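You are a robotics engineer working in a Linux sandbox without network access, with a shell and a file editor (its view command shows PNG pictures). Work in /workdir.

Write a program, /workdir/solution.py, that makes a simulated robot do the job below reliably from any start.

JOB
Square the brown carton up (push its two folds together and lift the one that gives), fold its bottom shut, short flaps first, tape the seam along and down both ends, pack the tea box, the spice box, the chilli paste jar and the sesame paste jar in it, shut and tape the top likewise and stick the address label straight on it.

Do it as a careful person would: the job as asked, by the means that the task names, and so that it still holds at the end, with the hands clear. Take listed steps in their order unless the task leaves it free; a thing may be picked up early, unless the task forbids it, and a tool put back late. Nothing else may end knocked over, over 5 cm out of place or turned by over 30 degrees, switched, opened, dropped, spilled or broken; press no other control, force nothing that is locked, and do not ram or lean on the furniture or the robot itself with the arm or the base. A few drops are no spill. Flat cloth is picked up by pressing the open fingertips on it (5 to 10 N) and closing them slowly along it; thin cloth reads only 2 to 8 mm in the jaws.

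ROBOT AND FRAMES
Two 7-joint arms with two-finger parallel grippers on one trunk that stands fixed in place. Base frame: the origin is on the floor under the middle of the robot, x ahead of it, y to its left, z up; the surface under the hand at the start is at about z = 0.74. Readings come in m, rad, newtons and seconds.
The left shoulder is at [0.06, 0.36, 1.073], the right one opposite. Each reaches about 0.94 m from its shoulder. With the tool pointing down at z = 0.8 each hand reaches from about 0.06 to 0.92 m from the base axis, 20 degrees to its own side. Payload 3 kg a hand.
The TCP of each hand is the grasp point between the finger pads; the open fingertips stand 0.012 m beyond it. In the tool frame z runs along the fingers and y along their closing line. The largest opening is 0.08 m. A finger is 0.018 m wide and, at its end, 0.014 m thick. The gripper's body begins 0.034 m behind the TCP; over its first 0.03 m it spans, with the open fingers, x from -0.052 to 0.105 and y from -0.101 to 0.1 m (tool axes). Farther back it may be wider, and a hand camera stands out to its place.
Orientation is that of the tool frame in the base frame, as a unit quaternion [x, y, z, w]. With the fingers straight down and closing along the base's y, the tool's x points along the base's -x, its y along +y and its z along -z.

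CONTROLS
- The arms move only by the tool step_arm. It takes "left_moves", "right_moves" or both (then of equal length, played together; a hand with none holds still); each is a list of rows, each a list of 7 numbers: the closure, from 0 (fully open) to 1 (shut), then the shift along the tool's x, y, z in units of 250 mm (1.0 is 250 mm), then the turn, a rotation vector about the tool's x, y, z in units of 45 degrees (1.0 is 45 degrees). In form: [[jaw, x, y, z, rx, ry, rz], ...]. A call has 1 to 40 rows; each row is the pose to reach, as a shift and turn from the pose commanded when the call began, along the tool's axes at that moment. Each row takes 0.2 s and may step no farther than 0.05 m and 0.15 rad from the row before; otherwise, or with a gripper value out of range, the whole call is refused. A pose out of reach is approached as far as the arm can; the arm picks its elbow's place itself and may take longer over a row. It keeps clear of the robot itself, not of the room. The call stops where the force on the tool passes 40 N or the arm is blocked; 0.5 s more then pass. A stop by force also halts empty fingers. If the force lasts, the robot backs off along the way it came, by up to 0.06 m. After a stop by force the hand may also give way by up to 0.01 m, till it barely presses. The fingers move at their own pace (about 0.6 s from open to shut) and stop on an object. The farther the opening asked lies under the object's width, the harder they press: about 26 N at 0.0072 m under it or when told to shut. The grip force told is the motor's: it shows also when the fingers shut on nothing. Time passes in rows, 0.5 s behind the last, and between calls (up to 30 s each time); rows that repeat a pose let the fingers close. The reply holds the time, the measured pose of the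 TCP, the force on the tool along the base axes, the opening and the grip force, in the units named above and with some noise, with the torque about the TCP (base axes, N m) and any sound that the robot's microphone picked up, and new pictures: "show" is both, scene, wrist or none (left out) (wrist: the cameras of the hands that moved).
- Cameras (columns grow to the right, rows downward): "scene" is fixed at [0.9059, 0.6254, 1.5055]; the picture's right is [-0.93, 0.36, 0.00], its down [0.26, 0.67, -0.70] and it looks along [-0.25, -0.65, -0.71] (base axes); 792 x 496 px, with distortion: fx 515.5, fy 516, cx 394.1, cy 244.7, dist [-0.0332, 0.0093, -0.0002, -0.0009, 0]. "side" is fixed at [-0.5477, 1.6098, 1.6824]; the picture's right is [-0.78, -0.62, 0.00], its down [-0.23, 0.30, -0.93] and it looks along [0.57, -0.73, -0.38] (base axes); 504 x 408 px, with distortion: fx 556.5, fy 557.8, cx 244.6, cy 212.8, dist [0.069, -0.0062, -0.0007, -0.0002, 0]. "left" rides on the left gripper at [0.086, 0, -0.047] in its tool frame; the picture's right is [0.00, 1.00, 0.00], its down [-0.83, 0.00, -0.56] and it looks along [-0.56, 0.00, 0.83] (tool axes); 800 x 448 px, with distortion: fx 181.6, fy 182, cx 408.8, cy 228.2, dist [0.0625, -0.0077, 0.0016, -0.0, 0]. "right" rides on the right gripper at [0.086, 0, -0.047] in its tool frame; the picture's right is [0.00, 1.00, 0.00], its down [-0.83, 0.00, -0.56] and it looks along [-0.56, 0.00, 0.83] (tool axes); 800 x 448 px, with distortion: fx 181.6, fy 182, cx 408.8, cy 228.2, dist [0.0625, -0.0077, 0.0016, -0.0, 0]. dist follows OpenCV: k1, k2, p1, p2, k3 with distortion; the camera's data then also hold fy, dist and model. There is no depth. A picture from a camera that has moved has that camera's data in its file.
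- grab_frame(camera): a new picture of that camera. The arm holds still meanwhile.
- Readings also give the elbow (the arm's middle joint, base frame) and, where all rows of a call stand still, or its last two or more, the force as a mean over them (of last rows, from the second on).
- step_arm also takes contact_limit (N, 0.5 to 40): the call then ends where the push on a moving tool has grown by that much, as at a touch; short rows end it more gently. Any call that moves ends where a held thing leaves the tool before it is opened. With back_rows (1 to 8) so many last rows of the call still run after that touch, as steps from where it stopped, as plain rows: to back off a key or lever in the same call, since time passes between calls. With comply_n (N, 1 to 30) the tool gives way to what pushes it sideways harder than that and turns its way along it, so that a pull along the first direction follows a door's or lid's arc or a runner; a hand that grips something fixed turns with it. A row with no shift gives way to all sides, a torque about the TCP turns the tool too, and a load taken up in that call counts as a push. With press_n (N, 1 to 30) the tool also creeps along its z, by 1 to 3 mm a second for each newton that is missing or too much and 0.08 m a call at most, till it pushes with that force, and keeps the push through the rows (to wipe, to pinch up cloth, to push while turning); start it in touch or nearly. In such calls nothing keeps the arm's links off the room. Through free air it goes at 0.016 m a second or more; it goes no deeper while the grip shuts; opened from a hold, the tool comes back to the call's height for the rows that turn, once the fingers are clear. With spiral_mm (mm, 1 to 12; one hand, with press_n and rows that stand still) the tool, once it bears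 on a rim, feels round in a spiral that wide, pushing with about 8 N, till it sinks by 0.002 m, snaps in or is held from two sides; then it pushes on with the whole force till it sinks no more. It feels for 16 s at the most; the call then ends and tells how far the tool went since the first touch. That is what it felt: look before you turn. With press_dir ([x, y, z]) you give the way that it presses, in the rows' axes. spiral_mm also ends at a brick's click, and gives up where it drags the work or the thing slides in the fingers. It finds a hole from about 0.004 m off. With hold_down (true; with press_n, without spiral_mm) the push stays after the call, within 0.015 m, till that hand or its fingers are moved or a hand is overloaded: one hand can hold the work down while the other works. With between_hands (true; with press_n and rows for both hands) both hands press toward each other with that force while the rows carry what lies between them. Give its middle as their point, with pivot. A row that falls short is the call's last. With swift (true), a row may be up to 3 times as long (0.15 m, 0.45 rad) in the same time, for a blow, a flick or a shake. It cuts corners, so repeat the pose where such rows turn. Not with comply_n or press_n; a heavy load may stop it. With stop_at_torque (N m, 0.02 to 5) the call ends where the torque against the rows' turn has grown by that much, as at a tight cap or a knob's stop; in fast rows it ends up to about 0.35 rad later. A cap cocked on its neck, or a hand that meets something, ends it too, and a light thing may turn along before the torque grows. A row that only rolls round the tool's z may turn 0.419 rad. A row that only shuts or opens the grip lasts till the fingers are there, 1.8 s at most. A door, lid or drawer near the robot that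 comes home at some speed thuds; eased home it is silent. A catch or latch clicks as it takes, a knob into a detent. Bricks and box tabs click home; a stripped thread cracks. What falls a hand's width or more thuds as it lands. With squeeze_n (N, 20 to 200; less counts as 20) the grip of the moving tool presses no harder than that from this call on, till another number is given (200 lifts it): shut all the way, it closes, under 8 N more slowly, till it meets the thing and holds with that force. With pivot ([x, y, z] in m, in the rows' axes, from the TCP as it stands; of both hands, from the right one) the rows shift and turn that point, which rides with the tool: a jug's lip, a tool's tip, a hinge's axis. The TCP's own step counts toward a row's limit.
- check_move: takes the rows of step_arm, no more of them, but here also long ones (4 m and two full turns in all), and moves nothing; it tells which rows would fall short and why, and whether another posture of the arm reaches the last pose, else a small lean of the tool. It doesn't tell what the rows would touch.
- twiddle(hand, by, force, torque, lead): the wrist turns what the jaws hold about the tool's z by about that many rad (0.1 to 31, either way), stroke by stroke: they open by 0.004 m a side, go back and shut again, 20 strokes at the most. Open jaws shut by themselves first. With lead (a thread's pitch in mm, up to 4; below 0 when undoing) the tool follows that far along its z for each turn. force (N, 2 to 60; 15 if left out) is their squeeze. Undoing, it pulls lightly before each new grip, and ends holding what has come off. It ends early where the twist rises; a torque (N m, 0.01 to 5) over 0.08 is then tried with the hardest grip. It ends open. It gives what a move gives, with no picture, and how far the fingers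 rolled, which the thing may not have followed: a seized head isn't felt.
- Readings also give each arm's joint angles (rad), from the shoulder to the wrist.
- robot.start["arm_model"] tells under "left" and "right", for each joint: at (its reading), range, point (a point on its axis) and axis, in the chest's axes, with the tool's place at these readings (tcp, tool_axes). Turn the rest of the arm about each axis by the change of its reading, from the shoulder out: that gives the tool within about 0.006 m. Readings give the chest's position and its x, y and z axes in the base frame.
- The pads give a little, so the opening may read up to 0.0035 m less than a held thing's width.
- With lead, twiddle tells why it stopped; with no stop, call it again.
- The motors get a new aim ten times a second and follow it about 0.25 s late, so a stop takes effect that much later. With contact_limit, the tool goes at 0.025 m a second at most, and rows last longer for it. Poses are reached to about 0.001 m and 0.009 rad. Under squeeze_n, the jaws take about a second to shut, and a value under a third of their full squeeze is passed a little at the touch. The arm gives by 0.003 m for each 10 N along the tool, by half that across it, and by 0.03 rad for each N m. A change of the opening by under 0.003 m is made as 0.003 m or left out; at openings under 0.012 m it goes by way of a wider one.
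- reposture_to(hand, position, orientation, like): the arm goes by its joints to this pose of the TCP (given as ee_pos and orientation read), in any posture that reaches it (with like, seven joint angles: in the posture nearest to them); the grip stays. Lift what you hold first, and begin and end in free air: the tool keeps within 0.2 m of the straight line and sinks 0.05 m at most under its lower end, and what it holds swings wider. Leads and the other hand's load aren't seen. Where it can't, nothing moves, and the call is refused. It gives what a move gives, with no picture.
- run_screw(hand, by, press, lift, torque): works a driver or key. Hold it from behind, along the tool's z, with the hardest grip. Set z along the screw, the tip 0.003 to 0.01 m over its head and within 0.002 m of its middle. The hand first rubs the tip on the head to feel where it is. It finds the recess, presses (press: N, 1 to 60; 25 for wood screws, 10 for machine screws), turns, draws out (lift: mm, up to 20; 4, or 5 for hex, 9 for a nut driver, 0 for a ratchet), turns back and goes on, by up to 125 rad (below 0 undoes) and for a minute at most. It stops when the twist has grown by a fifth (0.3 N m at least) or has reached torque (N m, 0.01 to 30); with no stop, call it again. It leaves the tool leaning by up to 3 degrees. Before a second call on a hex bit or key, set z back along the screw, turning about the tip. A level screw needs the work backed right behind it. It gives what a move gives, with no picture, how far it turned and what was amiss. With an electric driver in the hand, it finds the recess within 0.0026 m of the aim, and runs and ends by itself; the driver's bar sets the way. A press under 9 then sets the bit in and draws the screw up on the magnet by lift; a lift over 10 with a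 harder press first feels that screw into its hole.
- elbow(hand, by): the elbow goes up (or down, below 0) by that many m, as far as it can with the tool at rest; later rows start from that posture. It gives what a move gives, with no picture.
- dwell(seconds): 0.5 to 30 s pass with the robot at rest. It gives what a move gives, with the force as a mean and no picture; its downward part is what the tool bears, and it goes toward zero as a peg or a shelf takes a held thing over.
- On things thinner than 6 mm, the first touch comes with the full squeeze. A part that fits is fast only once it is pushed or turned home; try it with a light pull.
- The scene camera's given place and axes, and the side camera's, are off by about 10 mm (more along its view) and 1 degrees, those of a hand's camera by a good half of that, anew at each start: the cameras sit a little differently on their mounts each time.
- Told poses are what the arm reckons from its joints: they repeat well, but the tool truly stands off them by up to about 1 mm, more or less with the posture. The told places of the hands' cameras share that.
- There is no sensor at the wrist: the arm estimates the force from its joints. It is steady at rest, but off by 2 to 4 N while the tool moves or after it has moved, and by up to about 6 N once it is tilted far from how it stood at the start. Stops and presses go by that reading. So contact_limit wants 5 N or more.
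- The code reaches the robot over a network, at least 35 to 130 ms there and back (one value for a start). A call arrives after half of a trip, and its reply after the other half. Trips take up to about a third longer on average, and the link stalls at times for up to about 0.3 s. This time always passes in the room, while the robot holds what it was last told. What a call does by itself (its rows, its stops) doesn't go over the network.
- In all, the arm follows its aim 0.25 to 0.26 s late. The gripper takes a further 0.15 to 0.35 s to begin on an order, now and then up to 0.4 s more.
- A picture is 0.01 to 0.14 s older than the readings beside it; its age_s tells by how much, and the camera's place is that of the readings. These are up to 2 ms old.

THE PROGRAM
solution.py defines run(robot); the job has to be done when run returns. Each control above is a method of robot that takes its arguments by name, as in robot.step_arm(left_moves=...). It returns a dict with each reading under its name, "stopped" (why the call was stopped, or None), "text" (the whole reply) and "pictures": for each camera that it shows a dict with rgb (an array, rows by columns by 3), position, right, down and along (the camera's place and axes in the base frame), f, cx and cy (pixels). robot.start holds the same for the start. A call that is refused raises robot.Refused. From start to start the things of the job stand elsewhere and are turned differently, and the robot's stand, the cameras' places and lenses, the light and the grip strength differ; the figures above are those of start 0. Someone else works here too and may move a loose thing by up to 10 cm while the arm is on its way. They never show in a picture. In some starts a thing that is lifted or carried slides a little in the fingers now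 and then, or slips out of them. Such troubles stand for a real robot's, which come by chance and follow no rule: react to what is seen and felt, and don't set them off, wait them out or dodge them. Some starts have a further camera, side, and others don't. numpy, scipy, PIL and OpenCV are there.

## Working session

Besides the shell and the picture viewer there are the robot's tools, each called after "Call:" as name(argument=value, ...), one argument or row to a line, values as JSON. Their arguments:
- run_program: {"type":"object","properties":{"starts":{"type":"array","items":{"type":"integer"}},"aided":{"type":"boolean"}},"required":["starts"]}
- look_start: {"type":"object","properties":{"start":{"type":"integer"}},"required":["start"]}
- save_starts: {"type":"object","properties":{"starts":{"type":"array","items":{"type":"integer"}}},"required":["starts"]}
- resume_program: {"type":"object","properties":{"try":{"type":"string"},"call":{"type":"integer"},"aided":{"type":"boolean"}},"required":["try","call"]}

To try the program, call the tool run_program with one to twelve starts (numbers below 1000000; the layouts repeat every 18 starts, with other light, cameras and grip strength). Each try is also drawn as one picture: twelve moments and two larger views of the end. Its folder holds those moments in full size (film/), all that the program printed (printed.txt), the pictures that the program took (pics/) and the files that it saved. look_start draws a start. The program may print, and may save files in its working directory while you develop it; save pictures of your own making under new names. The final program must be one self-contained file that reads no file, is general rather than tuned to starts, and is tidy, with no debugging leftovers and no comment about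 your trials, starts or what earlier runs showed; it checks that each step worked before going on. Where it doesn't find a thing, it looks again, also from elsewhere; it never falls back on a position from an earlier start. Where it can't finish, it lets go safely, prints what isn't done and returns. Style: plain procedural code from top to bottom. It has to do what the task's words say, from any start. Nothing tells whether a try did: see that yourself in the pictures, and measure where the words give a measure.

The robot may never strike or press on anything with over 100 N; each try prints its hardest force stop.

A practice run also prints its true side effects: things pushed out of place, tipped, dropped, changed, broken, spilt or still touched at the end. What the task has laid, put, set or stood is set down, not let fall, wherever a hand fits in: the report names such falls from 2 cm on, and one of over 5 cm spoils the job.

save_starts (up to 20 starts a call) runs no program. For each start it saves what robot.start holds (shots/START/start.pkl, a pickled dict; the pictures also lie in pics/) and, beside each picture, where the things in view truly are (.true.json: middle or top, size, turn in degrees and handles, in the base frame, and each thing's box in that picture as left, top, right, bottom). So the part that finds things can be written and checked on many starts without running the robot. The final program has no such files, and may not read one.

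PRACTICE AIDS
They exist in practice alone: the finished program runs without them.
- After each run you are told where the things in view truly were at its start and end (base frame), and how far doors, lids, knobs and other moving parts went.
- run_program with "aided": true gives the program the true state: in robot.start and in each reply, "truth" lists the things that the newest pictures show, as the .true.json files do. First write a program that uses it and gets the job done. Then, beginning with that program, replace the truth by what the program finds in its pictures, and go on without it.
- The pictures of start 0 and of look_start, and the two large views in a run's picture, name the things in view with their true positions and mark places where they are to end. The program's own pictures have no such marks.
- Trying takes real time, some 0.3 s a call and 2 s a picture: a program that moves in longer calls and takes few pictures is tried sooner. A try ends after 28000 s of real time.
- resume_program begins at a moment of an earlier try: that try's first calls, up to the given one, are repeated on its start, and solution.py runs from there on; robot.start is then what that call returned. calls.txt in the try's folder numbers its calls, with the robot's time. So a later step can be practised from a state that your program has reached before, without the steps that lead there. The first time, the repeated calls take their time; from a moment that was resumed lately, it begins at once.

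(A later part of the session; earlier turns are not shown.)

Call:
run_program(
  starts=[62,63,64,65,66,67,68,69,70,71,72,73],
)

```text
start 62: the program ran to its end; ended at 140 s after 65 calls; force stops 0; side effects: none; picture: runs/096_start62/film.png
truly, at the start (base frame, m): brown carton middle [0.624, -0.103, 0.742], turned -83.0 degrees; tea box middle [0.631, 0.087, 0.777], turned 116.0 degrees; brown carton inside top [0.579, -0.108, 0.818], turned -83.0 degrees; spice box middle [0.519, 0.193, 0.775], turned 60.0 degrees; chilli paste jar middle [0.805, 0.118, 0.777], turned 128.0 degrees; sesame paste jar middle [0.616, 0.181, 0.773], turned 35.0 degrees; address label middle [0.891, -0.436, 0.815], turned -74.0 degrees; brown carton back bottom flap middle [0.553, -0.262, 0.751], turned to 0.0 degrees (shut 90.0, open 0.0); brown carton right bottom flap middle [0.56, -0.292, 0.744], turned to -0.0 degrees (shut 90.0, open 0.0); brown carton back wall middle [0.641, -0.252, 0.751], turned to 178.0 degrees (shut 90.0, open 0.0); brown carton front bottom flap middle [0.535, -0.113, 0.742], turned to 0.0 degrees (shut 90.0, open 0.0); brown carton left bottom flap middle [0.536, -0.083, 0.748], turned to 0.0 degrees (shut 90.0, open 0.0); brown carton left wall middle [0.62, -0.073, 0.748], turned to 2.0 degrees (shut 90.0, open 0.0); brown carton back top flap middle [0.729, -0.242, 0.751], turned to 0.0 degrees (shut 90.0, open 0.0); brown carton front top flap middle [0.712, -0.093, 0.742], turned to 0.0 degrees (shut 90.0, open 0.0); brown carton left top flap middle [0.705, -0.063, 0.748], turned to 0.0 degrees (shut 90.0, open 0.0)
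truly, at the end (base frame, m): brown carton middle [0.624, -0.103, 0.742], turned -83.0 degrees; tea box middle [0.619, 0.571, 0.777], turned 90.0 degrees; brown carton inside top [0.579, -0.108, 0.818], turned -83.0 degrees; spice box middle [0.62, 0.675, 0.775], turned 90.0 degrees; chilli paste jar middle [0.746, 0.198, 0.777], turned 128.0 degrees; sesame paste jar middle [0.519, 0.677, 0.773], turned 44.0 degrees; address label middle [0.891, -0.436, 0.815], turned -74.0 degrees; brown carton right bottom flap middle [0.56, -0.292, 0.744], turned to -0.0 degrees (shut 90.0, open 0.0); brown carton back bottom flap middle [0.553, -0.262, 0.751], turned to 0.0 degrees (shut 90.0, open 0.0); brown carton right wall middle [0.644, -0.282, 0.744], turned to 2.0 degrees (shut 90.0, open 0.0); brown carton back wall middle [0.641, -0.252, 0.751], turned to 178.0 degrees (shut 90.0, open 0.0); red tape gun middle [0.678, -0.526, 0.769], turned -5.0 degrees; brown carton right top flap middle [0.729, -0.272, 0.744], turned to -0.0 degrees (shut 90.0, open 0.0); brown carton back top flap middle [0.729, -0.242, 0.751], turned to 0.0 degrees (shut 90.0, open 0.0); brown carton front bottom flap middle [0.535, -0.113, 0.742], turned to 0.0 degrees (shut 90.0, open 0.0); brown carton left bottom flap middle [0.536, -0.083, 0.748], turned to 0.0 degrees (shut 90.0, open 0.0)
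truly, parts that move: brown carton back bottom flap turns from 90 (shut) to 0 (open) degrees: 0 at the start, 0 to 0 on the way, 0 at the end; brown carton right bottom flap turns from 90 (shut) to 0 (open) degrees: -0 at the start, -0 to -0 on the way, -0 at the end; brown carton back wall turns from 90 (shut) to 0 (open) degrees: 178 at the start, 178 to 178 on the way, 178 at the end; brown carton front bottom flap turns from 90 (shut) to 0 (open) degrees: 0 at the start, 0 to 0 on the way, 0 at the end; brown carton left bottom flap turns from 90 (shut) to 0 (open) degrees: 0 at the start, 0 to 0 on the way, 0 at the end; brown carton left wall turns from 90 (shut) to 0 (open) degrees: 2 at the start, 2 to 2 on the way, 2 at the end; brown carton back top flap turns from 90 (shut) to 0 (open) degrees: 0 at the start, 0 to 0 on the way, 0 at the end; brown carton front top flap turns from 90 (shut) to 0 (open) degrees: 0 at the start, 0 to 0 on the way, 0 at the end
Trying again to stand the goods aside: the chilli paste jar is out of reach.
Trying again to stand the goods aside: the chilli paste jar is out of reach.
Trying again to stand the goods aside: the chilli paste jar is out of reach.
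Trying again to stand the goods aside: the chilli paste jar is out of reach.
Trying again to stand the goods aside: the chilli paste jar is out of reach.
Could not stand the goods aside: the chilli paste jar is out of reach. Not done: stand the goods aside; square the carton up; stand the carton bottom up; fold the bottom's short flaps; turn the carton lengthwise; fold the bottom's long flaps; tape the bottom; turn the carton over; turn the carton crosswise; spread the top's short flaps; turn the carton lengthwise; spread the top's long flaps; pack the goods; fold the top's short flaps; raise the top's long flaps; fold the top's long flaps; tape the top; stick the label on.

start 63: the program ran to its end; ended at 837 s after 337 calls; force stops 0; side effects: none; picture: runs/096_start63/film.png
truly, at the start (base frame, m): brown carton middle [0.627, 0.03, 0.742], turned -71.0 degrees; tea box middle [0.671, 0.327, 0.777], turned -81.0 degrees; brown carton inside top [0.585, 0.015, 0.818], turned -71.0 degrees; spice box middle [0.637, 0.213, 0.775], turned 142.0 degrees; chilli paste jar middle [0.866, 0.182, 0.777], turned -15.0 degrees; sesame paste jar middle [0.759, 0.247, 0.773], turned 84.0 degrees; address label middle [0.916, -0.255, 0.815], turned -91.0 degrees; brown carton back bottom flap middle [0.592, -0.141, 0.751], turned to 0.0 degrees (shut 90.0, open 0.0); brown carton front bottom flap middle [0.543, 0.001, 0.742], turned to 0.0 degrees (shut 90.0, open 0.0); brown carton left bottom flap middle [0.537, 0.03, 0.748], turned to 0.0 degrees (shut 90.0, open 0.0); brown carton back wall middle [0.676, -0.112, 0.751], turned to 178.0 degrees (shut 90.0, open 0.0); brown carton left wall middle [0.617, 0.058, 0.748], turned to 2.0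 degrees (shut 90.0, open 0.0); brown carton back top flap middle [0.76, -0.083, 0.751], turned to 0.0 degrees (shut 90.0, open 0.0); brown carton front top flap middle [0.711, 0.059, 0.742], turned to 0.0 degrees (shut 90.0, open 0.0); brown carton left top flap middle [0.698, 0.086, 0.748], turned to 0.0 degrees (shut 90.0, open 0.0); red tape gun middle [0.709, -0.31, 0.769], turned 17.0 degrees
truly, at the end (base frame, m): brown carton middle [0.601, -0.046, 0.792], turned 178.0 degrees; tea box middle [0.56, 0.065, 0.785], turned -92.0 degrees; spice box middle [0.644, 0.061, 0.782], turned 89.0 degrees; chilli paste jar middle [0.644, -0.009, 0.784], turned -82.0 degrees; sesame paste jar middle [0.556, -0.007, 0.78], turned 76.0 degrees; address label middle [0.6, 0.064, 0.845], turned -92.0 degrees; red tape gun middle [0.709, -0.31, 0.769], turned 18.0 degrees; brown carton back top flap middle [0.599, 0.069, 0.843], turned to 90.2 degrees (shut 90.0, open 0.0); brown carton back wall middle [0.6, 0.107, 0.792], turned to 92.5 degrees (shut 90.0, open 0.0); brown carton right top flap middle [0.532, 0.034, 0.839], turned to 89.9 degrees (shut 90.0, open 0.0); brown carton front top flap middle [0.602, -0.008, 0.843], turned to 90.2 degrees (shut 90.0, open 0.0); brown carton left top flap middle [0.669, 0.027, 0.839], turned to 89.9 degrees (shut 90.0, open 0.0)
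truly, parts that move: brown carton back bottom flap turns from 90 (shut) to 0 (open) degrees: 0 at the start, 0 to 90.3 on the way, 90 at the end; brown carton front bottom flap turns from 90 (shut) to 0 (open) degrees: 0 at the start, 0 to 90.4 on the way, 90 at the end; brown carton left bottom flap turns from 90 (shut) to 0 (open) degrees: 0 at the start, 0 to 111.7 on the way, 89.7 at the end; brown carton back wall turns from 90 (shut) to 0 (open) degrees: 178 at the start, 45 to 178 on the way, 92.5 at the end; brown carton left wall turns from 90 (shut) to 0 (open) degrees: 2 at the start, 2 to 135 on the way, 87.5 at the end; brown carton back top flap turns from 90 (shut) to 0 (open) degrees: 0 at the start, -101 to 90.3 on the way, 90.2 at the end; brown carton front top flap turns from 90 (shut) to 0 (open) degrees: 0 at the start, -101.4 to 90.3 on the way, 90.2 at the end; brown carton left top flap turns from 90 (shut) to 0 (open) degrees: 0 at the start, -102.3 to 102.5 on the way, 89.9 at the end
The carton is packed, taped and labelled.

start 64: the program ran to its end; ended at 875 s after 351 calls; force stops 0; side effects: none; picture: runs/096_start64/film.png
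truly, at the start (base frame, m): brown carton middle [0.534, 0.059, 0.742], turned -58.0 degrees; tea box middle [0.759, 0.346, 0.777], turned -4.0 degrees; brown carton inside top [0.496, 0.035, 0.818], turned -58.0 degrees; spice box middle [0.699, 0.123, 0.775], turned -81.0 degrees; chilli paste jar middle [0.493, 0.322, 0.777], turned -18.0 degrees; sesame paste jar middle [0.67, 0.245, 0.773], turned 37.0 degrees; address label middle [0.882, -0.263, 0.815], turned -89.0 degrees; brown carton back bottom flap middle [0.538, -0.115, 0.751], turned to 0.0 degrees (shut 90.0, open 0.0); brown carton back wall middle [0.614, -0.068, 0.751], turned to 178.0 degrees (shut 90.0, open 0.0); brown carton back top flap middle [0.689, -0.02, 0.751], turned to 0.0 degrees (shut 90.0, open 0.0); red tape gun middle [0.603, -0.403, 0.769], turned 22.0 degrees; brown carton front bottom flap middle [0.459, 0.012, 0.742], turned to 0.0 degrees (shut 90.0, open 0.0); brown carton left wall middle [0.518, 0.085, 0.748], turned to 2.0 degrees (shut 90.0, open 0.0); brown carton left top flap middle [0.59, 0.13, 0.748], turned to 0.0 degrees (shut 90.0, open 0.0); brown carton left bottom flap middle [0.446, 0.04, 0.748], turned to 0.0 degrees (shut 90.0, open 0.0); brown carton front top flap middle [0.609, 0.106, 0.742], turned to 0.0 degrees (shut 90.0, open 0.0)
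truly, at the end (base frame, m): brown carton middle [0.584, -0.046, 0.792], turned 180.0 degrees; tea box middle [0.537, 0.066, 0.785], turned -89.0 degrees; brown carton inside top [0.584, 0.031, 0.748], turned 180.0 degrees; spice box middle [0.623, 0.063, 0.782], turned -89.0 degrees; chilli paste jar middle [0.624, -0.006, 0.784], turned -26.0 degrees; sesame paste jar middle [0.539, -0.008, 0.78], turned 41.0 degrees; address label middle [0.575, 0.061, 0.845], turned -88.0 degrees; red tape gun middle [0.604, -0.384, 0.769], turned 22.0 degrees; brown carton back top flap middle [0.578, 0.07, 0.843], turned to 90.2 degrees (shut 90.0, open 0.0); brown carton back wall middle [0.578, 0.108, 0.792], turned to 92.6 degrees (shut 90.0, open 0.0); brown carton right top flap middle [0.512, 0.032, 0.839], turned to 89.9 degrees (shut 90.0, open 0.0); brown carton left top flap middle [0.65, 0.029, 0.839], turned to 89.9 degrees (shut 90.0, open 0.0); brown carton front top flap middle [0.584, -0.008, 0.843], turned to 90.2 degrees (shut 90.0, open 0.0)
truly, parts that move: brown carton back bottom flap turns from 90 (shut) to 0 (open) degrees: 0 at the start, 0 to 90.3 on the way, 90 at the end; brown carton back wall turns from 90 (shut) to 0 (open) degrees: 178 at the start, 45 to 178 on the way, 92.6 at the end; brown carton back top flap turns from 90 (shut) to 0 (open) degrees: 0 at the start, -100.1 to 90.3 on the way, 90.2 at the end; brown carton front bottom flap turns from 90 (shut) to 0 (open) degrees: 0 at the start, 0 to 90.4 on the way, 90 at the end; brown carton left wall turns from 90 (shut) to 0 (open) degrees: 2 at the start, 2 to 135 on the way, 87.4 at the end; brown carton left top flap turns from 90 (shut) to 0 (open) degrees: 0 at the start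, -101.6 to 102.5 on the way, 89.9 at the end; brown carton left bottom flap turns from 90 (shut) to 0 (open) degrees: 0 at the start, 0 to 111.6 on the way, 89.7 at the end; brown carton front top flap turns from 90 (shut) to 0 (open) degrees: 0 at the start, -101.2 to 90.3 on the way, 90.2 at the end
The carton is packed, taped and labelled.

start 65: the program ran to its end; ended at 858 s after 353 calls; force stops 0; side effects: none; picture: runs/096_start65/film.png
truly, at the start (base frame, m): brown carton middle [0.666, -0.014, 0.742], turned -87.0 degrees; tea box middle [0.789, 0.19, 0.777], turned 177.0 degrees; brown carton inside top [0.621, -0.016, 0.818], turned -87.0 degrees; spice box middle [0.596, 0.204, 0.775], turned 147.0 degrees; chilli paste jar middle [0.699, 0.211, 0.777], turned 19.0 degrees; sesame paste jar middle [0.877, 0.136, 0.773], turned 173.0 degrees; address label middle [0.923, -0.302, 0.815], turned -88.0 degrees; brown carton back bottom flap middle [0.584, -0.168, 0.751], turned to 0.0 degrees (shut 90.0, open 0.0); brown carton right bottom flap middle [0.59, -0.198, 0.744], turned to -0.0 degrees (shut 90.0, open 0.0); brown carton back wall middle [0.673, -0.164, 0.751], turned to 178.0 degrees (shut 90.0, open 0.0); brown carton front bottom flap middle [0.577, -0.018, 0.742], turned to 0.0 degrees (shut 90.0, open 0.0); brown carton left bottom flap middle [0.58, 0.012, 0.748], turned to 0.0 degrees (shut 90.0, open 0.0); brown carton back top flap middle [0.762, -0.159, 0.751], turned to 0.0 degrees (shut 90.0, open 0.0); brown carton left wall middle [0.664, 0.016, 0.748], turned to 2.0 degrees (shut 90.0, open 0.0); brown carton front top flap middle [0.755, -0.01, 0.742], turned to 0.0 degrees (shut 90.0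, open 0.0); brown carton left top flap middle [0.749, 0.02, 0.748], turned to 0.0 degrees (shut 90.0, open 0.0)
truly, at the end (base frame, m): brown carton middle [0.64, -0.046, 0.792], turned 176.0 degrees; tea box middle [0.601, 0.068, 0.785], turned 86.0 degrees; brown carton inside top [0.646, 0.03, 0.748], turned 176.0 degrees; spice box middle [0.687, 0.061, 0.782], turned 86.0 degrees; chilli paste jar middle [0.685, -0.009, 0.784], turned -72.0 degrees; sesame paste jar middle [0.598, -0.005, 0.78], turned -77.0 degrees; address label middle [0.644, 0.063, 0.845], turned -94.0 degrees; brown carton back top flap middle [0.642, 0.069, 0.843], turned to 90.2 degrees (shut 90.0, open 0.0); brown carton back wall middle [0.644, 0.108, 0.792], turned to 92.6 degrees (shut 90.0, open 0.0); brown carton right top flap middle [0.574, 0.037, 0.839], turned to 89.9 degrees (shut 90.0, open 0.0); brown carton front top flap middle [0.643, -0.008, 0.843], turned to 90.2 degrees (shut 90.0, open 0.0); brown carton right wall middle [0.536, 0.038, 0.792], turned to 87.4 degrees (shut 90.0, open 0.0)
truly, parts that move: brown carton back bottom flap turns from 90 (shut) to 0 (open) degrees: 0 at the start, -0.1 to 90.3 on the way, 90 at the end; brown carton right bottom flap turns from 90 (shut) to 0 (open) degrees: -0 at the start, -0 to 107.5 on the way, 89.7 at the end; brown carton back wall turns from 90 (shut) to 0 (open) degrees: 178 at the start, 45.2 to 178 on the way, 92.6 at the end; brown carton front bottom flap turns from 90 (shut) to 0 (open) degrees: 0 at the start, 0 to 90.4 on the way, 90 at the end; brown carton left bottom flap turns from 90 (shut) to 0 (open) degrees: 0 at the start, 0 to 111 on the way, 89.7 at the end; brown carton back top flap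 turns from 90 (shut) to 0 (open) degrees: 0 at the start, -100.3 to 90.3 on the way, 90.2 at the end; brown carton left wall turns from 90 (shut) to 0 (open) degrees: 2 at the start, 2 to 134.8 on the way, 87.4 at the end; brown carton front top flap turns from 90 (shut) to 0 (open) degrees: 0 at the start, -100.3 to 90.3 on the way, 90.2 at the end
The carton is packed, taped and labelled.

start 66: the program ran to its end; ended at 843 s after 341 calls; force stops 0; side effects: none; picture: runs/096_start66/film.png
truly, at the start (base frame, m): brown carton middle [0.464, -0.088, 0.742], turned -70.0 degrees; tea box middle [0.616, 0.083, 0.777], turned 78.0 degrees; brown carton inside top [0.422, -0.103, 0.818], turned -70.0 degrees; spice box middle [0.691, 0.199, 0.775], turned 61.0 degrees; chilli paste jar middle [0.732, -0.068, 0.777], turned 37.0 degrees; sesame paste jar middle [0.539, 0.223, 0.773], turned -160.0 degrees; address label middle [0.799, -0.436, 0.815], turned -84.0 degrees; brown carton back bottom flap middle [0.433, -0.259, 0.751], turned to 0.0 degrees (shut 90.0, open 0.0); brown carton back wall middle [0.516, -0.228, 0.751], turned to 178.0 degrees (shut 90.0, open 0.0); red tape gun middle [0.552, -0.502, 0.769], turned 18.0 degrees; brown carton back top flap middle [0.599, -0.197, 0.751], turned to 0.0 degrees (shut 90.0, open 0.0); brown carton front bottom flap middle [0.38, -0.119, 0.742], turned to 0.0 degrees (shut 90.0, open 0.0); brown carton left bottom flap middle [0.374, -0.089, 0.748], turned to 0.0 degrees (shut 90.0, open 0.0); brown carton left wall middle [0.453, -0.06, 0.748], turned to 2.0 degrees (shut 90.0, open 0.0); brown carton front top flap middle [0.547, -0.057, 0.742], turned to 0.0 degrees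 (shut 90.0, open 0.0); brown carton left top flap middle [0.533, -0.03, 0.748], turned to 0.0 degrees (shut 90.0, open 0.0)
truly, at the end (base frame, m): brown carton middle [0.583, -0.044, 0.792], turned 180.0 degrees; tea box middle [0.537, 0.067, 0.785], turned 91.0 degrees; brown carton inside top [0.583, 0.032, 0.748], turned 180.0 degrees; spice box middle [0.622, 0.066, 0.782], turned 90.0 degrees; chilli paste jar middle [0.623, -0.005, 0.784], turned 38.0 degrees; sesame paste jar middle [0.537, -0.005, 0.78], turned 115.0 degrees; address label middle [0.581, 0.066, 0.845], turned -90.0 degrees; red tape gun middle [0.536, -0.509, 0.769], turned -1.0 degrees; brown carton back top flap middle [0.577, 0.071, 0.843], turned to 90.2 degrees (shut 90.0, open 0.0); brown carton back wall middle [0.577, 0.109, 0.792], turned to 92.5 degrees (shut 90.0, open 0.0); brown carton right top flap middle [0.511, 0.034, 0.839], turned to 89.9 degrees (shut 90.0, open 0.0); brown carton left top flap middle [0.648, 0.031, 0.839], turned to 89.9 degrees (shut 90.0, open 0.0); label feeder middle [0.825, -0.433, 0.777], turned -84.0 degrees; brown carton front top flap middle [0.583, -0.006, 0.843], turned to 90.2 degrees (shut 90.0, open 0.0)
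truly, parts that move: brown carton back bottom flap turns from 90 (shut) to 0 (open) degrees: 0 at the start, 0 to 90.3 on the way, 90 at the end; brown carton back wall turns from 90 (shut) to 0 (open) degrees: 178 at the start, 45 to 178 on the way, 92.5 at the end; brown carton back top flap turns from 90 (shut) to 0 (open) degrees: 0 at the start, -100.9 to 90.3 on the way, 90.2 at the end; brown carton front bottom flap turns from 90 (shut) to 0 (open) degrees: 0 at the start, 0 to 90.4 on the way, 90 at the end; brown carton left bottom flap turns from 90 (shut) to 0 (open) degrees: 0 at the start, 0 to 113.4 on the way, 89.7 at the end; brown carton left wall turns from 90 (shut) to 0 (open) degrees: 2 at the start, 2 to 135 on the way, 87.5 at the end; brown carton front top flap turns from 90 (shut) to 0 (open) degrees: 0 at the start, -100.5 to 90.3 on the way, 90.2 at the end; brown carton left top flap turns from 90 (shut) to 0 (open) degrees: 0 at the start, -101.5 to 102.5 on the way, 89.9 at the end
The carton is packed, taped and labelled.

start 67: the program ran to its end; ended at 937 s after 389 calls; force stops 0; side effects: none; picture: runs/096_start67/film.png
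truly, at the start (base frame, m): brown carton middle [0.632, -0.179, 0.742], turned -65.0 degrees; tea box middle [0.553, 0.056, 0.777], turned -144.0 degrees; brown carton inside top [0.592, -0.198, 0.818], turned -65.0 degrees; spice box middle [0.506, 0.19, 0.775], turned 150.0 degrees; chilli paste jar middle [0.727, 0.051, 0.777], turned -22.0 degrees; sesame paste jar middle [0.824, -0.021, 0.773], turned 128.0 degrees; address label middle [0.888, -0.432, 0.815], turned -86.0 degrees; brown carton back bottom flap middle [0.615, -0.352, 0.751], turned to 0.0 degrees (shut 90.0, open 0.0); brown carton back wall middle [0.695, -0.315, 0.751], turned to 178.0 degrees (shut 90.0, open 0.0); brown carton front bottom flap middle [0.552, -0.216, 0.742], turned to 0.0 degrees (shut 90.0, open 0.0); brown carton left top flap middle [0.696, -0.116, 0.748], turned to 0.0 degrees (shut 90.0, open 0.0); brown carton left bottom flap middle [0.542, -0.187, 0.748], turned to 0.0 degrees (shut 90.0, open 0.0); brown carton left wall middle [0.619, -0.152, 0.748], turned to 2.0 degrees (shut 90.0, open 0.0); brown carton front top flap middle [0.713, -0.141, 0.742], turned to 0.0 degrees (shut 90.0, open 0.0); red tape gun middle [0.731, -0.587, 0.769], turned 5.0 degrees; brown carton back top flap middle [0.776, -0.277, 0.751], turned to 0.0 degrees (shut 90.0, open 0.0)
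truly, at the end (base frame, m): brown carton middle [0.599, -0.045, 0.792], turned 179.0 degrees; tea box middle [0.558, 0.066, 0.785], turned -91.0 degrees; spice box middle [0.645, 0.064, 0.782], turned 88.0 degrees; chilli paste jar middle [0.643, -0.007, 0.784], turned -21.0 degrees; sesame paste jar middle [0.556, -0.007, 0.78], turned -94.0 degrees; address label middle [0.6, 0.064, 0.845], turned -92.0 degrees; brown carton back top flap middle [0.601, 0.071, 0.843], turned to 90.1 degrees (shut 90.0, open 0.0); brown carton back wall middle [0.602, 0.109, 0.792], turned to 90.6 degrees (shut 90.0, open 0.0); brown carton right top flap middle [0.532, 0.034, 0.839], turned to 89.8 degrees (shut 90.0, open 0.0); brown carton left top flap middle [0.669, 0.03, 0.839], turned to 89.8 degrees (shut 90.0, open 0.0); red tape gun middle [0.731, -0.567, 0.769], turned 5.0 degrees; brown carton front top flap middle [0.6, -0.007, 0.843], turned to 90.2 degrees (shut 90.0, open 0.0)
truly, parts that move: brown carton back bottom flap turns from 90 (shut) to 0 (open) degrees: 0 at the start, 0 to 90.2 on the way, 90 at the end; brown carton back wall turns from 90 (shut) to 0 (open) degrees: 178 at the start, 45 to 178 on the way, 90.6 at the end; brown carton front bottom flap turns from 90 (shut) to 0 (open) degrees: 0 at the start, 0 to 90.3 on the way, 90 at the end; brown carton left top flap turns from 90 (shut) to 0 (open) degrees: 0 at the start, -101.5 to 102.5 on the way, 89.8 at the end; brown carton left bottom flap turns from 90 (shut) to 0 (open) degrees: 0 at the start, 0 to 109.9 on the way, 89.7 at the end; brown carton left wall turns from 90 (shut) to 0 (open) degrees: 2 at the start, 2 to 135 on the way, 89.4 at the end; brown carton front top flap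 turns from 90 (shut) to 0 (open) degrees: 0 at the start, -100.6 to 90.3 on the way, 90.2 at the end; brown carton back top flap turns from 90 (shut) to 0 (open) degrees: 0 at the start, -101.2 to 90.2 on the way, 90.1 at the end
Trying again to tape the bottom: the tape gun does not sit right in the hand.
The carton is packed, taped and labelled.

start 68: the program ran to its end; ended at 372 s after 149 calls; force stops 0; side effects: none; picture: runs/096_start68/film.png
truly, at the start (base frame, m): brown carton middle [0.658, -0.034, 0.742], turned -74.0 degrees; tea box middle [0.574, 0.186, 0.777], turned 140.0 degrees; brown carton inside top [0.615, -0.046, 0.818], turned -74.0 degrees; spice box middle [0.683, 0.289, 0.775], turned 163.0 degrees; chilli paste jar middle [0.664, 0.209, 0.777], turned -85.0 degrees; sesame paste jar middle [0.853, 0.311, 0.773], turned -172.0 degrees; address label middle [0.926, -0.34, 0.815], turned -88.0 degrees; brown carton back bottom flap middle [0.612, -0.202, 0.751], turned to 0.0 degrees (shut 90.0, open 0.0); brown carton back wall middle [0.698, -0.179, 0.751], turned to 178.0 degrees (shut 90.0, open 0.0); brown carton back top flap middle [0.783, -0.155, 0.751], turned to 0.0 degrees (shut 90.0, open 0.0); brown carton front bottom flap middle [0.572, -0.058, 0.742], turned to 0.0 degrees (shut 90.0, open 0.0); brown carton left bottom flap middle [0.568, -0.028, 0.748], turned to 0.0 degrees (shut 90.0, open 0.0); brown carton left wall middle [0.649, -0.005, 0.748], turned to 2.0 degrees (shut 90.0, open 0.0); red tape gun middle [0.697, -0.439, 0.769], turned 5.0 degrees; brown carton front top flap middle [0.743, -0.01, 0.742], turned to 0.0 degrees (shut 90.0, open 0.0); brown carton left top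 flap middle [0.731, 0.018, 0.748], turned to 0.0 degrees (shut 90.0, open 0.0)
truly, at the end (base frame, m): brown carton middle [0.558, 0.015, 0.866], turned -8.0 degrees; tea box middle [0.566, 0.601, 0.777], turned 90.0 degrees; brown carton inside top [0.569, 0.091, 0.911], turned -8.0 degrees; spice box middle [0.566, 0.706, 0.775], turned -90.0 degrees; chilli paste jar middle [0.667, 0.6, 0.777], turned -176.0 degrees; sesame paste jar middle [0.666, 0.704, 0.773], turned 153.0 degrees; address label middle [0.926, -0.34, 0.815], turned -88.0 degrees; brown carton back bottom flap middle [0.582, 0.138, 0.943], turned to 47.9 degrees (shut 90.0, open 0.0); brown carton back wall middle [0.586, 0.166, 0.866], turned to 92.6 degrees (shut 90.0, open 0.0); brown carton left bottom flap middle [0.504, 0.099, 0.914], turned to 88.7 degrees (shut 90.0, open 0.0); brown carton right bottom flap middle [0.64, 0.083, 0.914], turned to 88.7 degrees (shut 90.0, open 0.0); brown carton front bottom flap middle [0.562, 0.045, 0.941], turned to 52.1 degrees (shut 90.0, open 0.0); brown carton left wall middle [0.466, 0.106, 0.866], turned to 87.4 degrees (shut 90.0, open 0.0); brown carton back top flap middle [0.586, 0.166, 0.778], turned to 0.7 degrees (shut 90.0, open 0.0); brown carton right wall middle [0.678, 0.076, 0.866], turned to 87.4 degrees (shut 90.0, open 0.0); red tape gun middle [0.599, -0.093, 0.785], turned 6.0 degrees
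truly, parts that move: brown carton back bottom flap turns from 90 (shut) to 0 (open) degrees: 0 at the start, 0 to 90.2 on the way, 47.9 at the end; brown carton back wall turns from 90 (shut) to 0 (open) degrees: 178 at the start, 45 to 178 on the way, 92.6 at the end; brown carton back top flap turns from 90 (shut) to 0 (open) degrees: 0 at the start, 0 to 0.8 on the way, 0.7 at the end; brown carton front bottom flap turns from 90 (shut) to 0 (open) degrees: 0 at the start, 0 to 90.3 on the way, 52.1 at the end; brown carton left bottom flap turns from 90 (shut) to 0 (open) degrees: 0 at the start, 0 to 110.1 on the way, 88.7 at the end; brown carton left wall turns from 90 (shut) to 0 (open) degrees: 2 at the start, 2 to 135 on the way, 87.4 at the end; brown carton front top flap turns from 90 (shut) to 0 (open) degrees: 0 at the start, 0 to 3.9 on the way, 0.6 at the end; brown carton left top flap turns from 90 (shut) to 0 (open) degrees: 0 at the start, 0 to 0 on the way, 0 at the end
Trying again to tape the bottom: stopped in row 11 (right hand): the held thing left the tool; the commanded pose is now the measured one.
Trying again to tape the bottom: the tape gun stands out of reach.
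Trying again to tape the bottom: the tape gun stands out of reach.
Trying again to tape the bottom: the tape gun stands out of reach.
Trying again to tape the bottom: the tape gun stands out of reach.
Could not tape the bottom: the tape gun stands out of reach. Not done: tape the bottom; turn the carton over; turn the carton crosswise; spread the top's short flaps; turn the carton lengthwise; spread the top's long flaps; pack the goods; fold the top's short flaps; raise the top's long flaps; fold the top's long flaps; tape the top; stick the label on.

start 69: the program ran to its end; ended at 859 s after 339 calls; force stops 0; side effects: none; picture: runs/096_start69/film.png
truly, at the start (base frame, m): brown carton middle [0.626, -0.036, 0.742], turned -112.0 degrees; tea box middle [0.746, 0.101, 0.777], turned -85.0 degrees; brown carton inside top [0.585, -0.019, 0.818], turned -112.0 degrees; spice box middle [0.699, 0.339, 0.775], turned 161.0 degrees; chilli paste jar middle [0.704, 0.268, 0.777], turned 176.0 degrees; sesame paste jar middle [0.796, 0.208, 0.773], turned -28.0 degrees; address label middle [0.8, -0.31, 0.815], turned -90.0 degrees; brown carton back wall middle [0.57, -0.175, 0.751], turned to 178.0 degrees (shut 90.0, open 0.0); brown carton back top flap middle [0.653, -0.208, 0.751], turned to 0.0 degrees (shut 90.0, open 0.0); brown carton back bottom flap middle [0.488, -0.142, 0.751], turned to 0.0 degrees (shut 90.0, open 0.0); brown carton right bottom flap middle [0.48, -0.171, 0.744], turned to -0.0 degrees (shut 90.0, open 0.0); brown carton front top flap middle [0.709, -0.069, 0.742], turned to 0.0 degrees (shut 90.0, open 0.0); brown carton left wall middle [0.638, -0.008, 0.748], turned to 2.0 degrees (shut 90.0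, open 0.0); brown carton front bottom flap middle [0.544, -0.003, 0.742], turned to 0.0 degrees (shut 90.0, open 0.0); brown carton left top flap middle [0.716, -0.04, 0.748], turned to 0.0 degrees (shut 90.0, open 0.0); brown carton left bottom flap middle [0.559, 0.024, 0.748], turned to 0.0 degrees (shut 90.0, open 0.0)
truly, at the end (base frame, m): brown carton middle [0.585, -0.045, 0.792], turned -180.0 degrees; tea box middle [0.541, 0.065, 0.785], turned -89.0 degrees; brown carton inside top [0.585, 0.032, 0.748], turned -180.0 degrees; spice box middle [0.624, 0.066, 0.782], turned 91.0 degrees; chilli paste jar middle [0.628, -0.005, 0.784], turned 89.0 degrees; sesame paste jar middle [0.54, -0.007, 0.78], turned -32.0 degrees; address label middle [0.579, 0.063, 0.845], turned -90.0 degrees; red tape gun middle [0.633, -0.429, 0.769], turned 5.0 degrees; brown carton back top flap middle [0.578, 0.07, 0.843], turned to 90.2 degrees (shut 90.0, open 0.0); brown carton back wall middle [0.578, 0.108, 0.792], turned to 92.6 degrees (shut 90.0, open 0.0); brown carton right top flap middle [0.513, 0.033, 0.839], turned to 89.9 degrees (shut 90.0, open 0.0); label feeder middle [0.826, -0.31, 0.777], turned -90.0 degrees; brown carton left top flap middle [0.65, 0.03, 0.839], turned to 89.9 degrees (shut 90.0, open 0.0); brown carton front top flap middle [0.585, -0.007, 0.843], turned to 90.2 degrees (shut 90.0, open 0.0)
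truly, parts that move: brown carton back wall turns from 90 (shut) to 0 (open) degrees: 178 at the start, 45 to 178 on the way, 92.6 at the end; brown carton back top flap turns from 90 (shut) to 0 (open) degrees: 0 at the start, -100.7 to 90.3 on the way, 90.2 at the end; brown carton back bottom flap turns from 90 (shut) to 0 (open) degrees: 0 at the start, 0 to 90.3 on the way, 90 at the end; brown carton right bottom flap turns from 90 (shut) to 0 (open) degrees: -0 at the start, -0 to 108.3 on the way, 89.7 at the end; brown carton front top flap turns from 90 (shut) to 0 (open) degrees: 0 at the start, -100 to 90.3 on the way, 90.2 at the end; brown carton left wall turns from 90 (shut) to 0 (open) degrees: 2 at the start, 2 to 135 on the way, 87.4 at the end; brown carton front bottom flap turns from 90 (shut) to 0 (open) degrees: 0 at the start, 0 to 90.3 on the way, 90 at the end; brown carton left top flap turns from 90 (shut) to 0 (open) degrees: 0 at the start, -101.2 to 102.5 on the way, 89.9 at the end
The carton is packed, taped and labelled.

start 70: the program ran to its end; ended at 870 s after 350 calls; force stops 0; side effects: none; picture: runs/096_start70/film.png
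truly, at the start (base frame, m): brown carton middle [0.588, -0.111, 0.742], turned -84.0 degrees; tea box middle [0.584, 0.057, 0.777], turned 99.0 degrees; brown carton inside top [0.544, -0.116, 0.819], turned -84.0 degrees; spice box middle [0.471, 0.188, 0.775], turned 24.0 degrees; chilli paste jar middle [0.676, 0.174, 0.777], turned 82.0 degrees; sesame paste jar middle [0.791, 0.091, 0.773], turned 139.0 degrees; address label middle [0.878, -0.414, 0.815], turned -122.0 degrees; red tape gun middle [0.633, -0.437, 0.769], turned 22.0 degrees; brown carton back wall middle [0.603, -0.261, 0.751], turned to 178.0 degrees (shut 90.0, open 0.0); brown carton back bottom flap middle [0.515, -0.27, 0.751], turned to 0.0 degrees (shut 90.0, open 0.0); brown carton left top flap middle [0.67, -0.073, 0.748], turned to 0.0 degrees (shut 90.0, open 0.0); brown carton back top flap middle [0.692, -0.252, 0.751], turned to 0.0 degrees (shut 90.0, open 0.0); brown carton left wall middle [0.585, -0.081, 0.748], turned to 2.0 degrees (shut 90.0, open 0.0); brown carton front top flap middle [0.677, -0.103, 0.742], turned to 0.0 degrees (shut 90.0, open 0.0); carton leaflet middle [0.956, -0.042, 0.873], turned -92.0 degrees; brown carton left bottom flap middle [0.501, -0.09, 0.748], turned to 0.0 degrees (shut 90.0, open 0.0)
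truly, at the end (base frame, m): brown carton middle [0.584, -0.046, 0.792], turned 180.0 degrees; tea box middle [0.539, 0.065, 0.785], turned 90.0 degrees; spice box middle [0.623, 0.065, 0.782], turned -90.0 degrees; chilli paste jar middle [0.626, -0.007, 0.784], turned 88.0 degrees; sesame paste jar middle [0.539, -0.008, 0.78], turned 139.0 degrees; address label middle [0.579, 0.063, 0.845], turned -89.0 degrees; red tape gun middle [0.64, -0.418, 0.769], turned 23.0 degrees; brown carton back top flap middle [0.578, 0.069, 0.843], turned to 90.2 degrees (shut 90.0, open 0.0); brown carton back wall middle [0.578, 0.108, 0.792], turned to 92.6 degrees (shut 90.0, open 0.0); brown carton right top flap middle [0.512, 0.032, 0.839], turned to 89.9 degrees (shut 90.0, open 0.0); brown carton left top flap middle [0.649, 0.029, 0.839], turned to 89.9 degrees (shut 90.0, open 0.0); brown carton front top flap middle [0.584, -0.008, 0.843], turned to 90.2 degrees (shut 90.0, open 0.0)
truly, parts that move: brown carton back wall turns from 90 (shut) to 0 (open) degrees: 178 at the start, 45 to 178 on the way, 92.6 at the end; brown carton back bottom flap turns from 90 (shut) to 0 (open) degrees: 0 at the start, -0.2 to 90.3 on the way, 90 at the end; brown carton left top flap turns from 90 (shut) to 0 (open) degrees: 0 at the start, -100.9 to 102.5 on the way, 89.9 at the end; brown carton back top flap turns from 90 (shut) to 0 (open) degrees: 0 at the start, -100.7 to 90.3 on the way, 90.2 at the end; brown carton left wall turns from 90 (shut) to 0 (open) degrees: 2 at the start, 2 to 135 on the way, 87.4 at the end; brown carton front top flap turns from 90 (shut) to 0 (open) degrees: 0 at the start, -100.6 to 90.3 on the way, 90.2 at the end; brown carton left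 bottom flap turns from 90 (shut) to 0 (open) degrees: 0 at the start, 0 to 112.6 on the way, 89.7 at the end; brown carton front bottom flap turns from 90 (shut) to 0 (open) degrees: 0 at the start, -0.1 to 90.4 on the way, 90 at the end
Trying again to fold the top's short flaps: the far flap stands at 29 degrees.
The carton is packed, taped and labelled.

start 71: the program ran to its end; ended at 846 s after 348 calls; force stops 0; side effects: none; picture: runs/096_start71/film.png
truly, at the start (base frame, m): brown carton middle [0.711, 0.014, 0.742], turned -113.0 degrees; tea box middle [0.743, 0.357, 0.777], turned -82.0 degrees; brown carton inside top [0.67, 0.032, 0.818], turned -113.0 degrees; spice box middle [0.54, 0.298, 0.775], turned 98.0 degrees; chilli paste jar middle [0.704, 0.253, 0.777], turned 12.0 degrees; sesame paste jar middle [0.866, 0.17, 0.773], turned 90.0 degrees; address label middle [0.9, -0.26, 0.815], turned -90.0 degrees; brown carton back wall middle [0.652, -0.124, 0.751], turned to 178.0 degrees (shut 90.0, open 0.0); brown carton back top flap middle [0.734, -0.159, 0.751], turned to 0.0 degrees (shut 90.0, open 0.0); brown carton right bottom flap middle [0.562, -0.118, 0.744], turned to -0.0 degrees (shut 90.0, open 0.0); brown carton back bottom flap middle [0.57, -0.089, 0.751], turned to 0.0 degrees (shut 90.0, open 0.0); red tape gun middle [0.729, -0.398, 0.769], turned 5.0 degrees; brown carton front top flap middle [0.793, -0.021, 0.742], turned to 0.0 degrees (shut 90.0, open 0.0); label feeder middle [0.926, -0.26, 0.777], turned -90.0 degrees; brown carton left wall middle [0.723, 0.042, 0.748], turned to 2.0 degrees (shut 90.0, open 0.0); brown carton front bottom flap middle [0.629, 0.049, 0.742],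 turned to 0.0 degrees (shut 90.0, open 0.0)
truly, at the end (base frame, m): brown carton middle [0.603, -0.045, 0.792], turned 179.0 degrees; tea box middle [0.558, 0.066, 0.785], turned -91.0 degrees; brown carton inside top [0.605, 0.031, 0.748], turned 179.0 degrees; spice box middle [0.645, 0.063, 0.782], turned 88.0 degrees; chilli paste jar middle [0.646, -0.009, 0.784], turned 7.0 degrees; sesame paste jar middle [0.558, -0.005, 0.78], turned -117.0 degrees; address label middle [0.598, 0.065, 0.845], turned -91.0 degrees; brown carton back top flap middle [0.599, 0.07, 0.843], turned to 90.2 degrees (shut 90.0, open 0.0); red tape gun middle [0.731, -0.393, 0.769], turned 5.0 degrees; brown carton back wall middle [0.6, 0.108, 0.792], turned to 92.5 degrees (shut 90.0, open 0.0); brown carton right top flap middle [0.533, 0.034, 0.839], turned to 89.9 degrees (shut 90.0, open 0.0); brown carton left top flap middle [0.67, 0.028, 0.839], turned to 89.9 degrees (shut 90.0, open 0.0); brown carton front top flap middle [0.604, -0.007, 0.843], turned to 90.2 degrees (shut 90.0, open 0.0)
truly, parts that move: brown carton back wall turns from 90 (shut) to 0 (open) degrees: 178 at the start, 45 to 178 on the way, 92.5 at the end; brown carton back top flap turns from 90 (shut) to 0 (open) degrees: 0 at the start, -99.7 to 90.3 on the way, 90.2 at the end; brown carton right bottom flap turns from 90 (shut) to 0 (open) degrees: -0 at the start, -0 to 110.2 on the way, 89.7 at the end; brown carton back bottom flap turns from 90 (shut) to 0 (open) degrees: 0 at the start, 0 to 90.3 on the way, 90 at the end; brown carton front top flap turns from 90 (shut) to 0 (open) degrees: 0 at the start, -101 to 90.3 on the way, 90.2 at the end; brown carton left wall turns from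 90 (shut) to 0 (open) degrees: 2 at the start, 2 to 135 on the way, 87.5 at the end; brown carton front bottom flap turns from 90 (shut) to 0 (open) degrees: 0 at the start, 0 to 90.3 on the way, 90 at the end; brown carton left bottom flap turns from 90 (shut) to 0 (open) degrees: 0 at the start, 0 to 108.3 on the way, 89.7 at the end
The carton is packed, taped and labelled.

start 72: the program ran to its end; ended at 839 s after 340 calls; force stops 0; side effects: none; picture: runs/096_start72/film.png
truly, at the start (base frame, m): brown carton middle [0.626, 0.048, 0.742], turned -62.0 degrees; tea box middle [0.836, 0.203, 0.777], turned -18.0 degrees; brown carton inside top [0.587, 0.028, 0.818], turned -62.0 degrees; spice box middle [0.665, 0.35, 0.775], turned 113.0 degrees; chilli paste jar middle [0.686, 0.228, 0.777], turned 111.0 degrees; sesame paste jar middle [0.565, 0.314, 0.773], turned 84.0 degrees; address label middle [0.811, -0.238, 0.815], turned -106.0 degrees; brown carton back bottom flap middle [0.617, -0.126, 0.751], turned to 0.0 degrees (shut 90.0, open 0.0); brown carton back wall middle [0.696, -0.084, 0.751], turned to 178.0 degrees (shut 90.0, open 0.0); brown carton left bottom flap middle [0.537, 0.036, 0.748], turned to 0.0 degrees (shut 90.0, open 0.0); brown carton left wall middle [0.612, 0.075, 0.748], turned to 2.0 degrees (shut 90.0, open 0.0); brown carton back top flap middle [0.774, -0.043, 0.751], turned to 0.0 degrees (shut 90.0, open 0.0); label feeder middle [0.836, -0.245, 0.777], turned -106.0 degrees; brown carton front bottom flap middle [0.547, 0.007, 0.742], turned to 0.0 degrees (shut 90.0, open 0.0); brown carton left top flap middle [0.687, 0.114, 0.748], turned to 0.0 degrees (shut 90.0, open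 0.0); brown carton front top flap middle [0.705, 0.09, 0.742], turned to 0.0 degrees (shut 90.0, open 0.0)
truly, at the end (base frame, m): brown carton middle [0.603, -0.046, 0.792], turned 179.0 degrees; tea box middle [0.56, 0.065, 0.785], turned -91.0 degrees; brown carton inside top [0.605, 0.031, 0.748], turned 179.0 degrees; spice box middle [0.644, 0.063, 0.782], turned 89.0 degrees; chilli paste jar middle [0.644, -0.008, 0.784], turned 109.0 degrees; sesame paste jar middle [0.556, -0.006, 0.78], turned 85.0 degrees; address label middle [0.602, 0.063, 0.845], turned -92.0 degrees; red tape gun middle [0.719, -0.403, 0.769], turned -3.0 degrees; brown carton back top flap middle [0.599, 0.069, 0.843], turned to 90.2 degrees (shut 90.0, open 0.0); brown carton back wall middle [0.6, 0.108, 0.792], turned to 92.6 degrees (shut 90.0, open 0.0); brown carton right top flap middle [0.533, 0.034, 0.839], turned to 89.9 degrees (shut 90.0, open 0.0); brown carton left top flap middle [0.67, 0.027, 0.839], turned to 89.9 degrees (shut 90.0, open 0.0); brown carton front top flap middle [0.604, -0.008, 0.843], turned to 90.2 degrees (shut 90.0, open 0.0); label feeder middle [0.836, -0.245, 0.777], turned -106.0 degrees
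truly, parts that move: brown carton back bottom flap turns from 90 (shut) to 0 (open) degrees: 0 at the start, 0 to 90.3 on the way, 90 at the end; brown carton back wall turns from 90 (shut) to 0 (open) degrees: 178 at the start, 45 to 178 on the way, 92.6 at the end; brown carton left bottom flap turns from 90 (shut) to 0 (open) degrees: 0 at the start, 0 to 110.9 on the way, 89.7 at the end; brown carton left wall turns from 90 (shut) to 0 (open) degrees: 2 at the start, 2 to 135 on the way, 87.4 at the end; brown carton back top flap turns from 90 (shut) to 0 (open) degrees: 0 at the start, -100.8 to 90.3 on the way, 90.2 at the end; brown carton front bottom flap turns from 90 (shut) to 0 (open) degrees: 0 at the start, 0 to 90.3 on the way, 90 at the end; brown carton left top flap turns from 90 (shut) to 0 (open) degrees: 0 at the start, -101.4 to 102.4 on the way, 89.9 at the end; brown carton front top flap turns from 90 (shut) to 0 (open) degrees: 0 at the start, -100.9 to 90.3 on the way, 90.2 at the end
The carton is packed, taped and labelled.

start 73: the program ran to its end; ended at 855 s after 337 calls; force stops 0; side effects: none; picture: runs/096_start73/film.png
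truly, at the start (base frame, m): brown carton middle [0.618, -0.026, 0.742], turned -105.0 degrees; tea box middle [0.678, 0.196, 0.777], turned -18.0 degrees; brown carton inside top [0.575, -0.015, 0.818], turned -105.0 degrees; spice box middle [0.817, 0.13, 0.775], turned -100.0 degrees; chilli paste jar middle [0.463, 0.158, 0.777], turned 2.0 degrees; sesame paste jar middle [0.793, -0.057, 0.773], turned -4.0 degrees; address label middle [0.855, -0.383, 0.815], turned -80.0 degrees; brown carton back wall middle [0.58, -0.171, 0.751], turned to 178.0 degrees (shut 90.0, open 0.0); brown carton back top flap middle [0.666, -0.193, 0.751], turned to 0.0 degrees (shut 90.0, open 0.0); brown carton right bottom flap middle [0.49, -0.179, 0.744], turned to -0.0 degrees (shut 90.0, open 0.0); red tape gun middle [0.59, -0.48, 0.769], turned 15.0 degrees; brown carton back bottom flap middle [0.494, -0.148, 0.751], turned to 0.0 degrees (shut 90.0, open 0.0); brown carton left bottom flap middle [0.544, 0.025, 0.748], turned to 0.0 degrees (shut 90.0, open 0.0); brown carton left wall middle [0.626, 0.003, 0.748], turned to 2.0 degrees (shut 90.0, open 0.0); brown carton front bottom flap middle [0.532, -0.003, 0.742], turned to 0.0 degrees (shut 90.0, open 0.0); brown carton left top flap middle [0.708, -0.018, 0.748], turned to 0.0 degrees (shut 90.0, open 0.0)
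truly, at the end (base frame, m): brown carton middle [0.585, -0.045, 0.792], turned -180.0 degrees; tea box middle [0.538, 0.065, 0.785], turned -89.0 degrees; brown carton inside top [0.585, 0.031, 0.748], turned -180.0 degrees; spice box middle [0.623, 0.065, 0.782], turned -89.0 degrees; chilli paste jar middle [0.626, -0.006, 0.784], turned -2.0 degrees; sesame paste jar middle [0.539, -0.008, 0.78], turned 135.0 degrees; address label middle [0.581, 0.065, 0.845], turned -90.0 degrees; red tape gun middle [0.594, -0.463, 0.769], turned 13.0 degrees; brown carton back top flap middle [0.578, 0.07, 0.843], turned to 90.2 degrees (shut 90.0, open 0.0); brown carton back wall middle [0.578, 0.108, 0.792], turned to 92.5 degrees (shut 90.0, open 0.0); brown carton right top flap middle [0.513, 0.033, 0.839], turned to 89.9 degrees (shut 90.0, open 0.0); brown carton left top flap middle [0.65, 0.03, 0.839], turned to 89.9 degrees (shut 90.0, open 0.0); brown carton front top flap middle [0.585, -0.007, 0.843], turned to 90.2 degrees (shut 90.0, open 0.0)
truly, parts that move: brown carton back wall turns from 90 (shut) to 0 (open) degrees: 178 at the start, 45 to 178 on the way, 92.5 at the end; brown carton back top flap turns from 90 (shut) to 0 (open) degrees: 0 at the start, -101 to 90.3 on the way, 90.2 at the end; brown carton right bottom flap turns from 90 (shut) to 0 (open) degrees: -0 at the start, -0 to 111.1 on the way, 89.7 at the end; brown carton back bottom flap turns from 90 (shut) to 0 (open) degrees: 0 at the start, 0 to 90.3 on the way, 90 at the end; brown carton left bottom flap turns from 90 (shut) to 0 (open) degrees: 0 at the start, 0 to 110.5 on the way, 89.7 at the end; brown carton left wall turns from 90 (shut) to 0 (open) degrees: 2 at the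 start, 2 to 135 on the way, 87.5 at the end; brown carton front bottom flap turns from 90 (shut) to 0 (open) degrees: 0 at the start, 0 to 90.3 on the way, 90 at the end; brown carton left top flap turns from 90 (shut) to 0 (open) degrees: 0 at the start, -101.5 to 102.5 on the way, 89.9 at the end
The carton is packed, taped and labelled.
```

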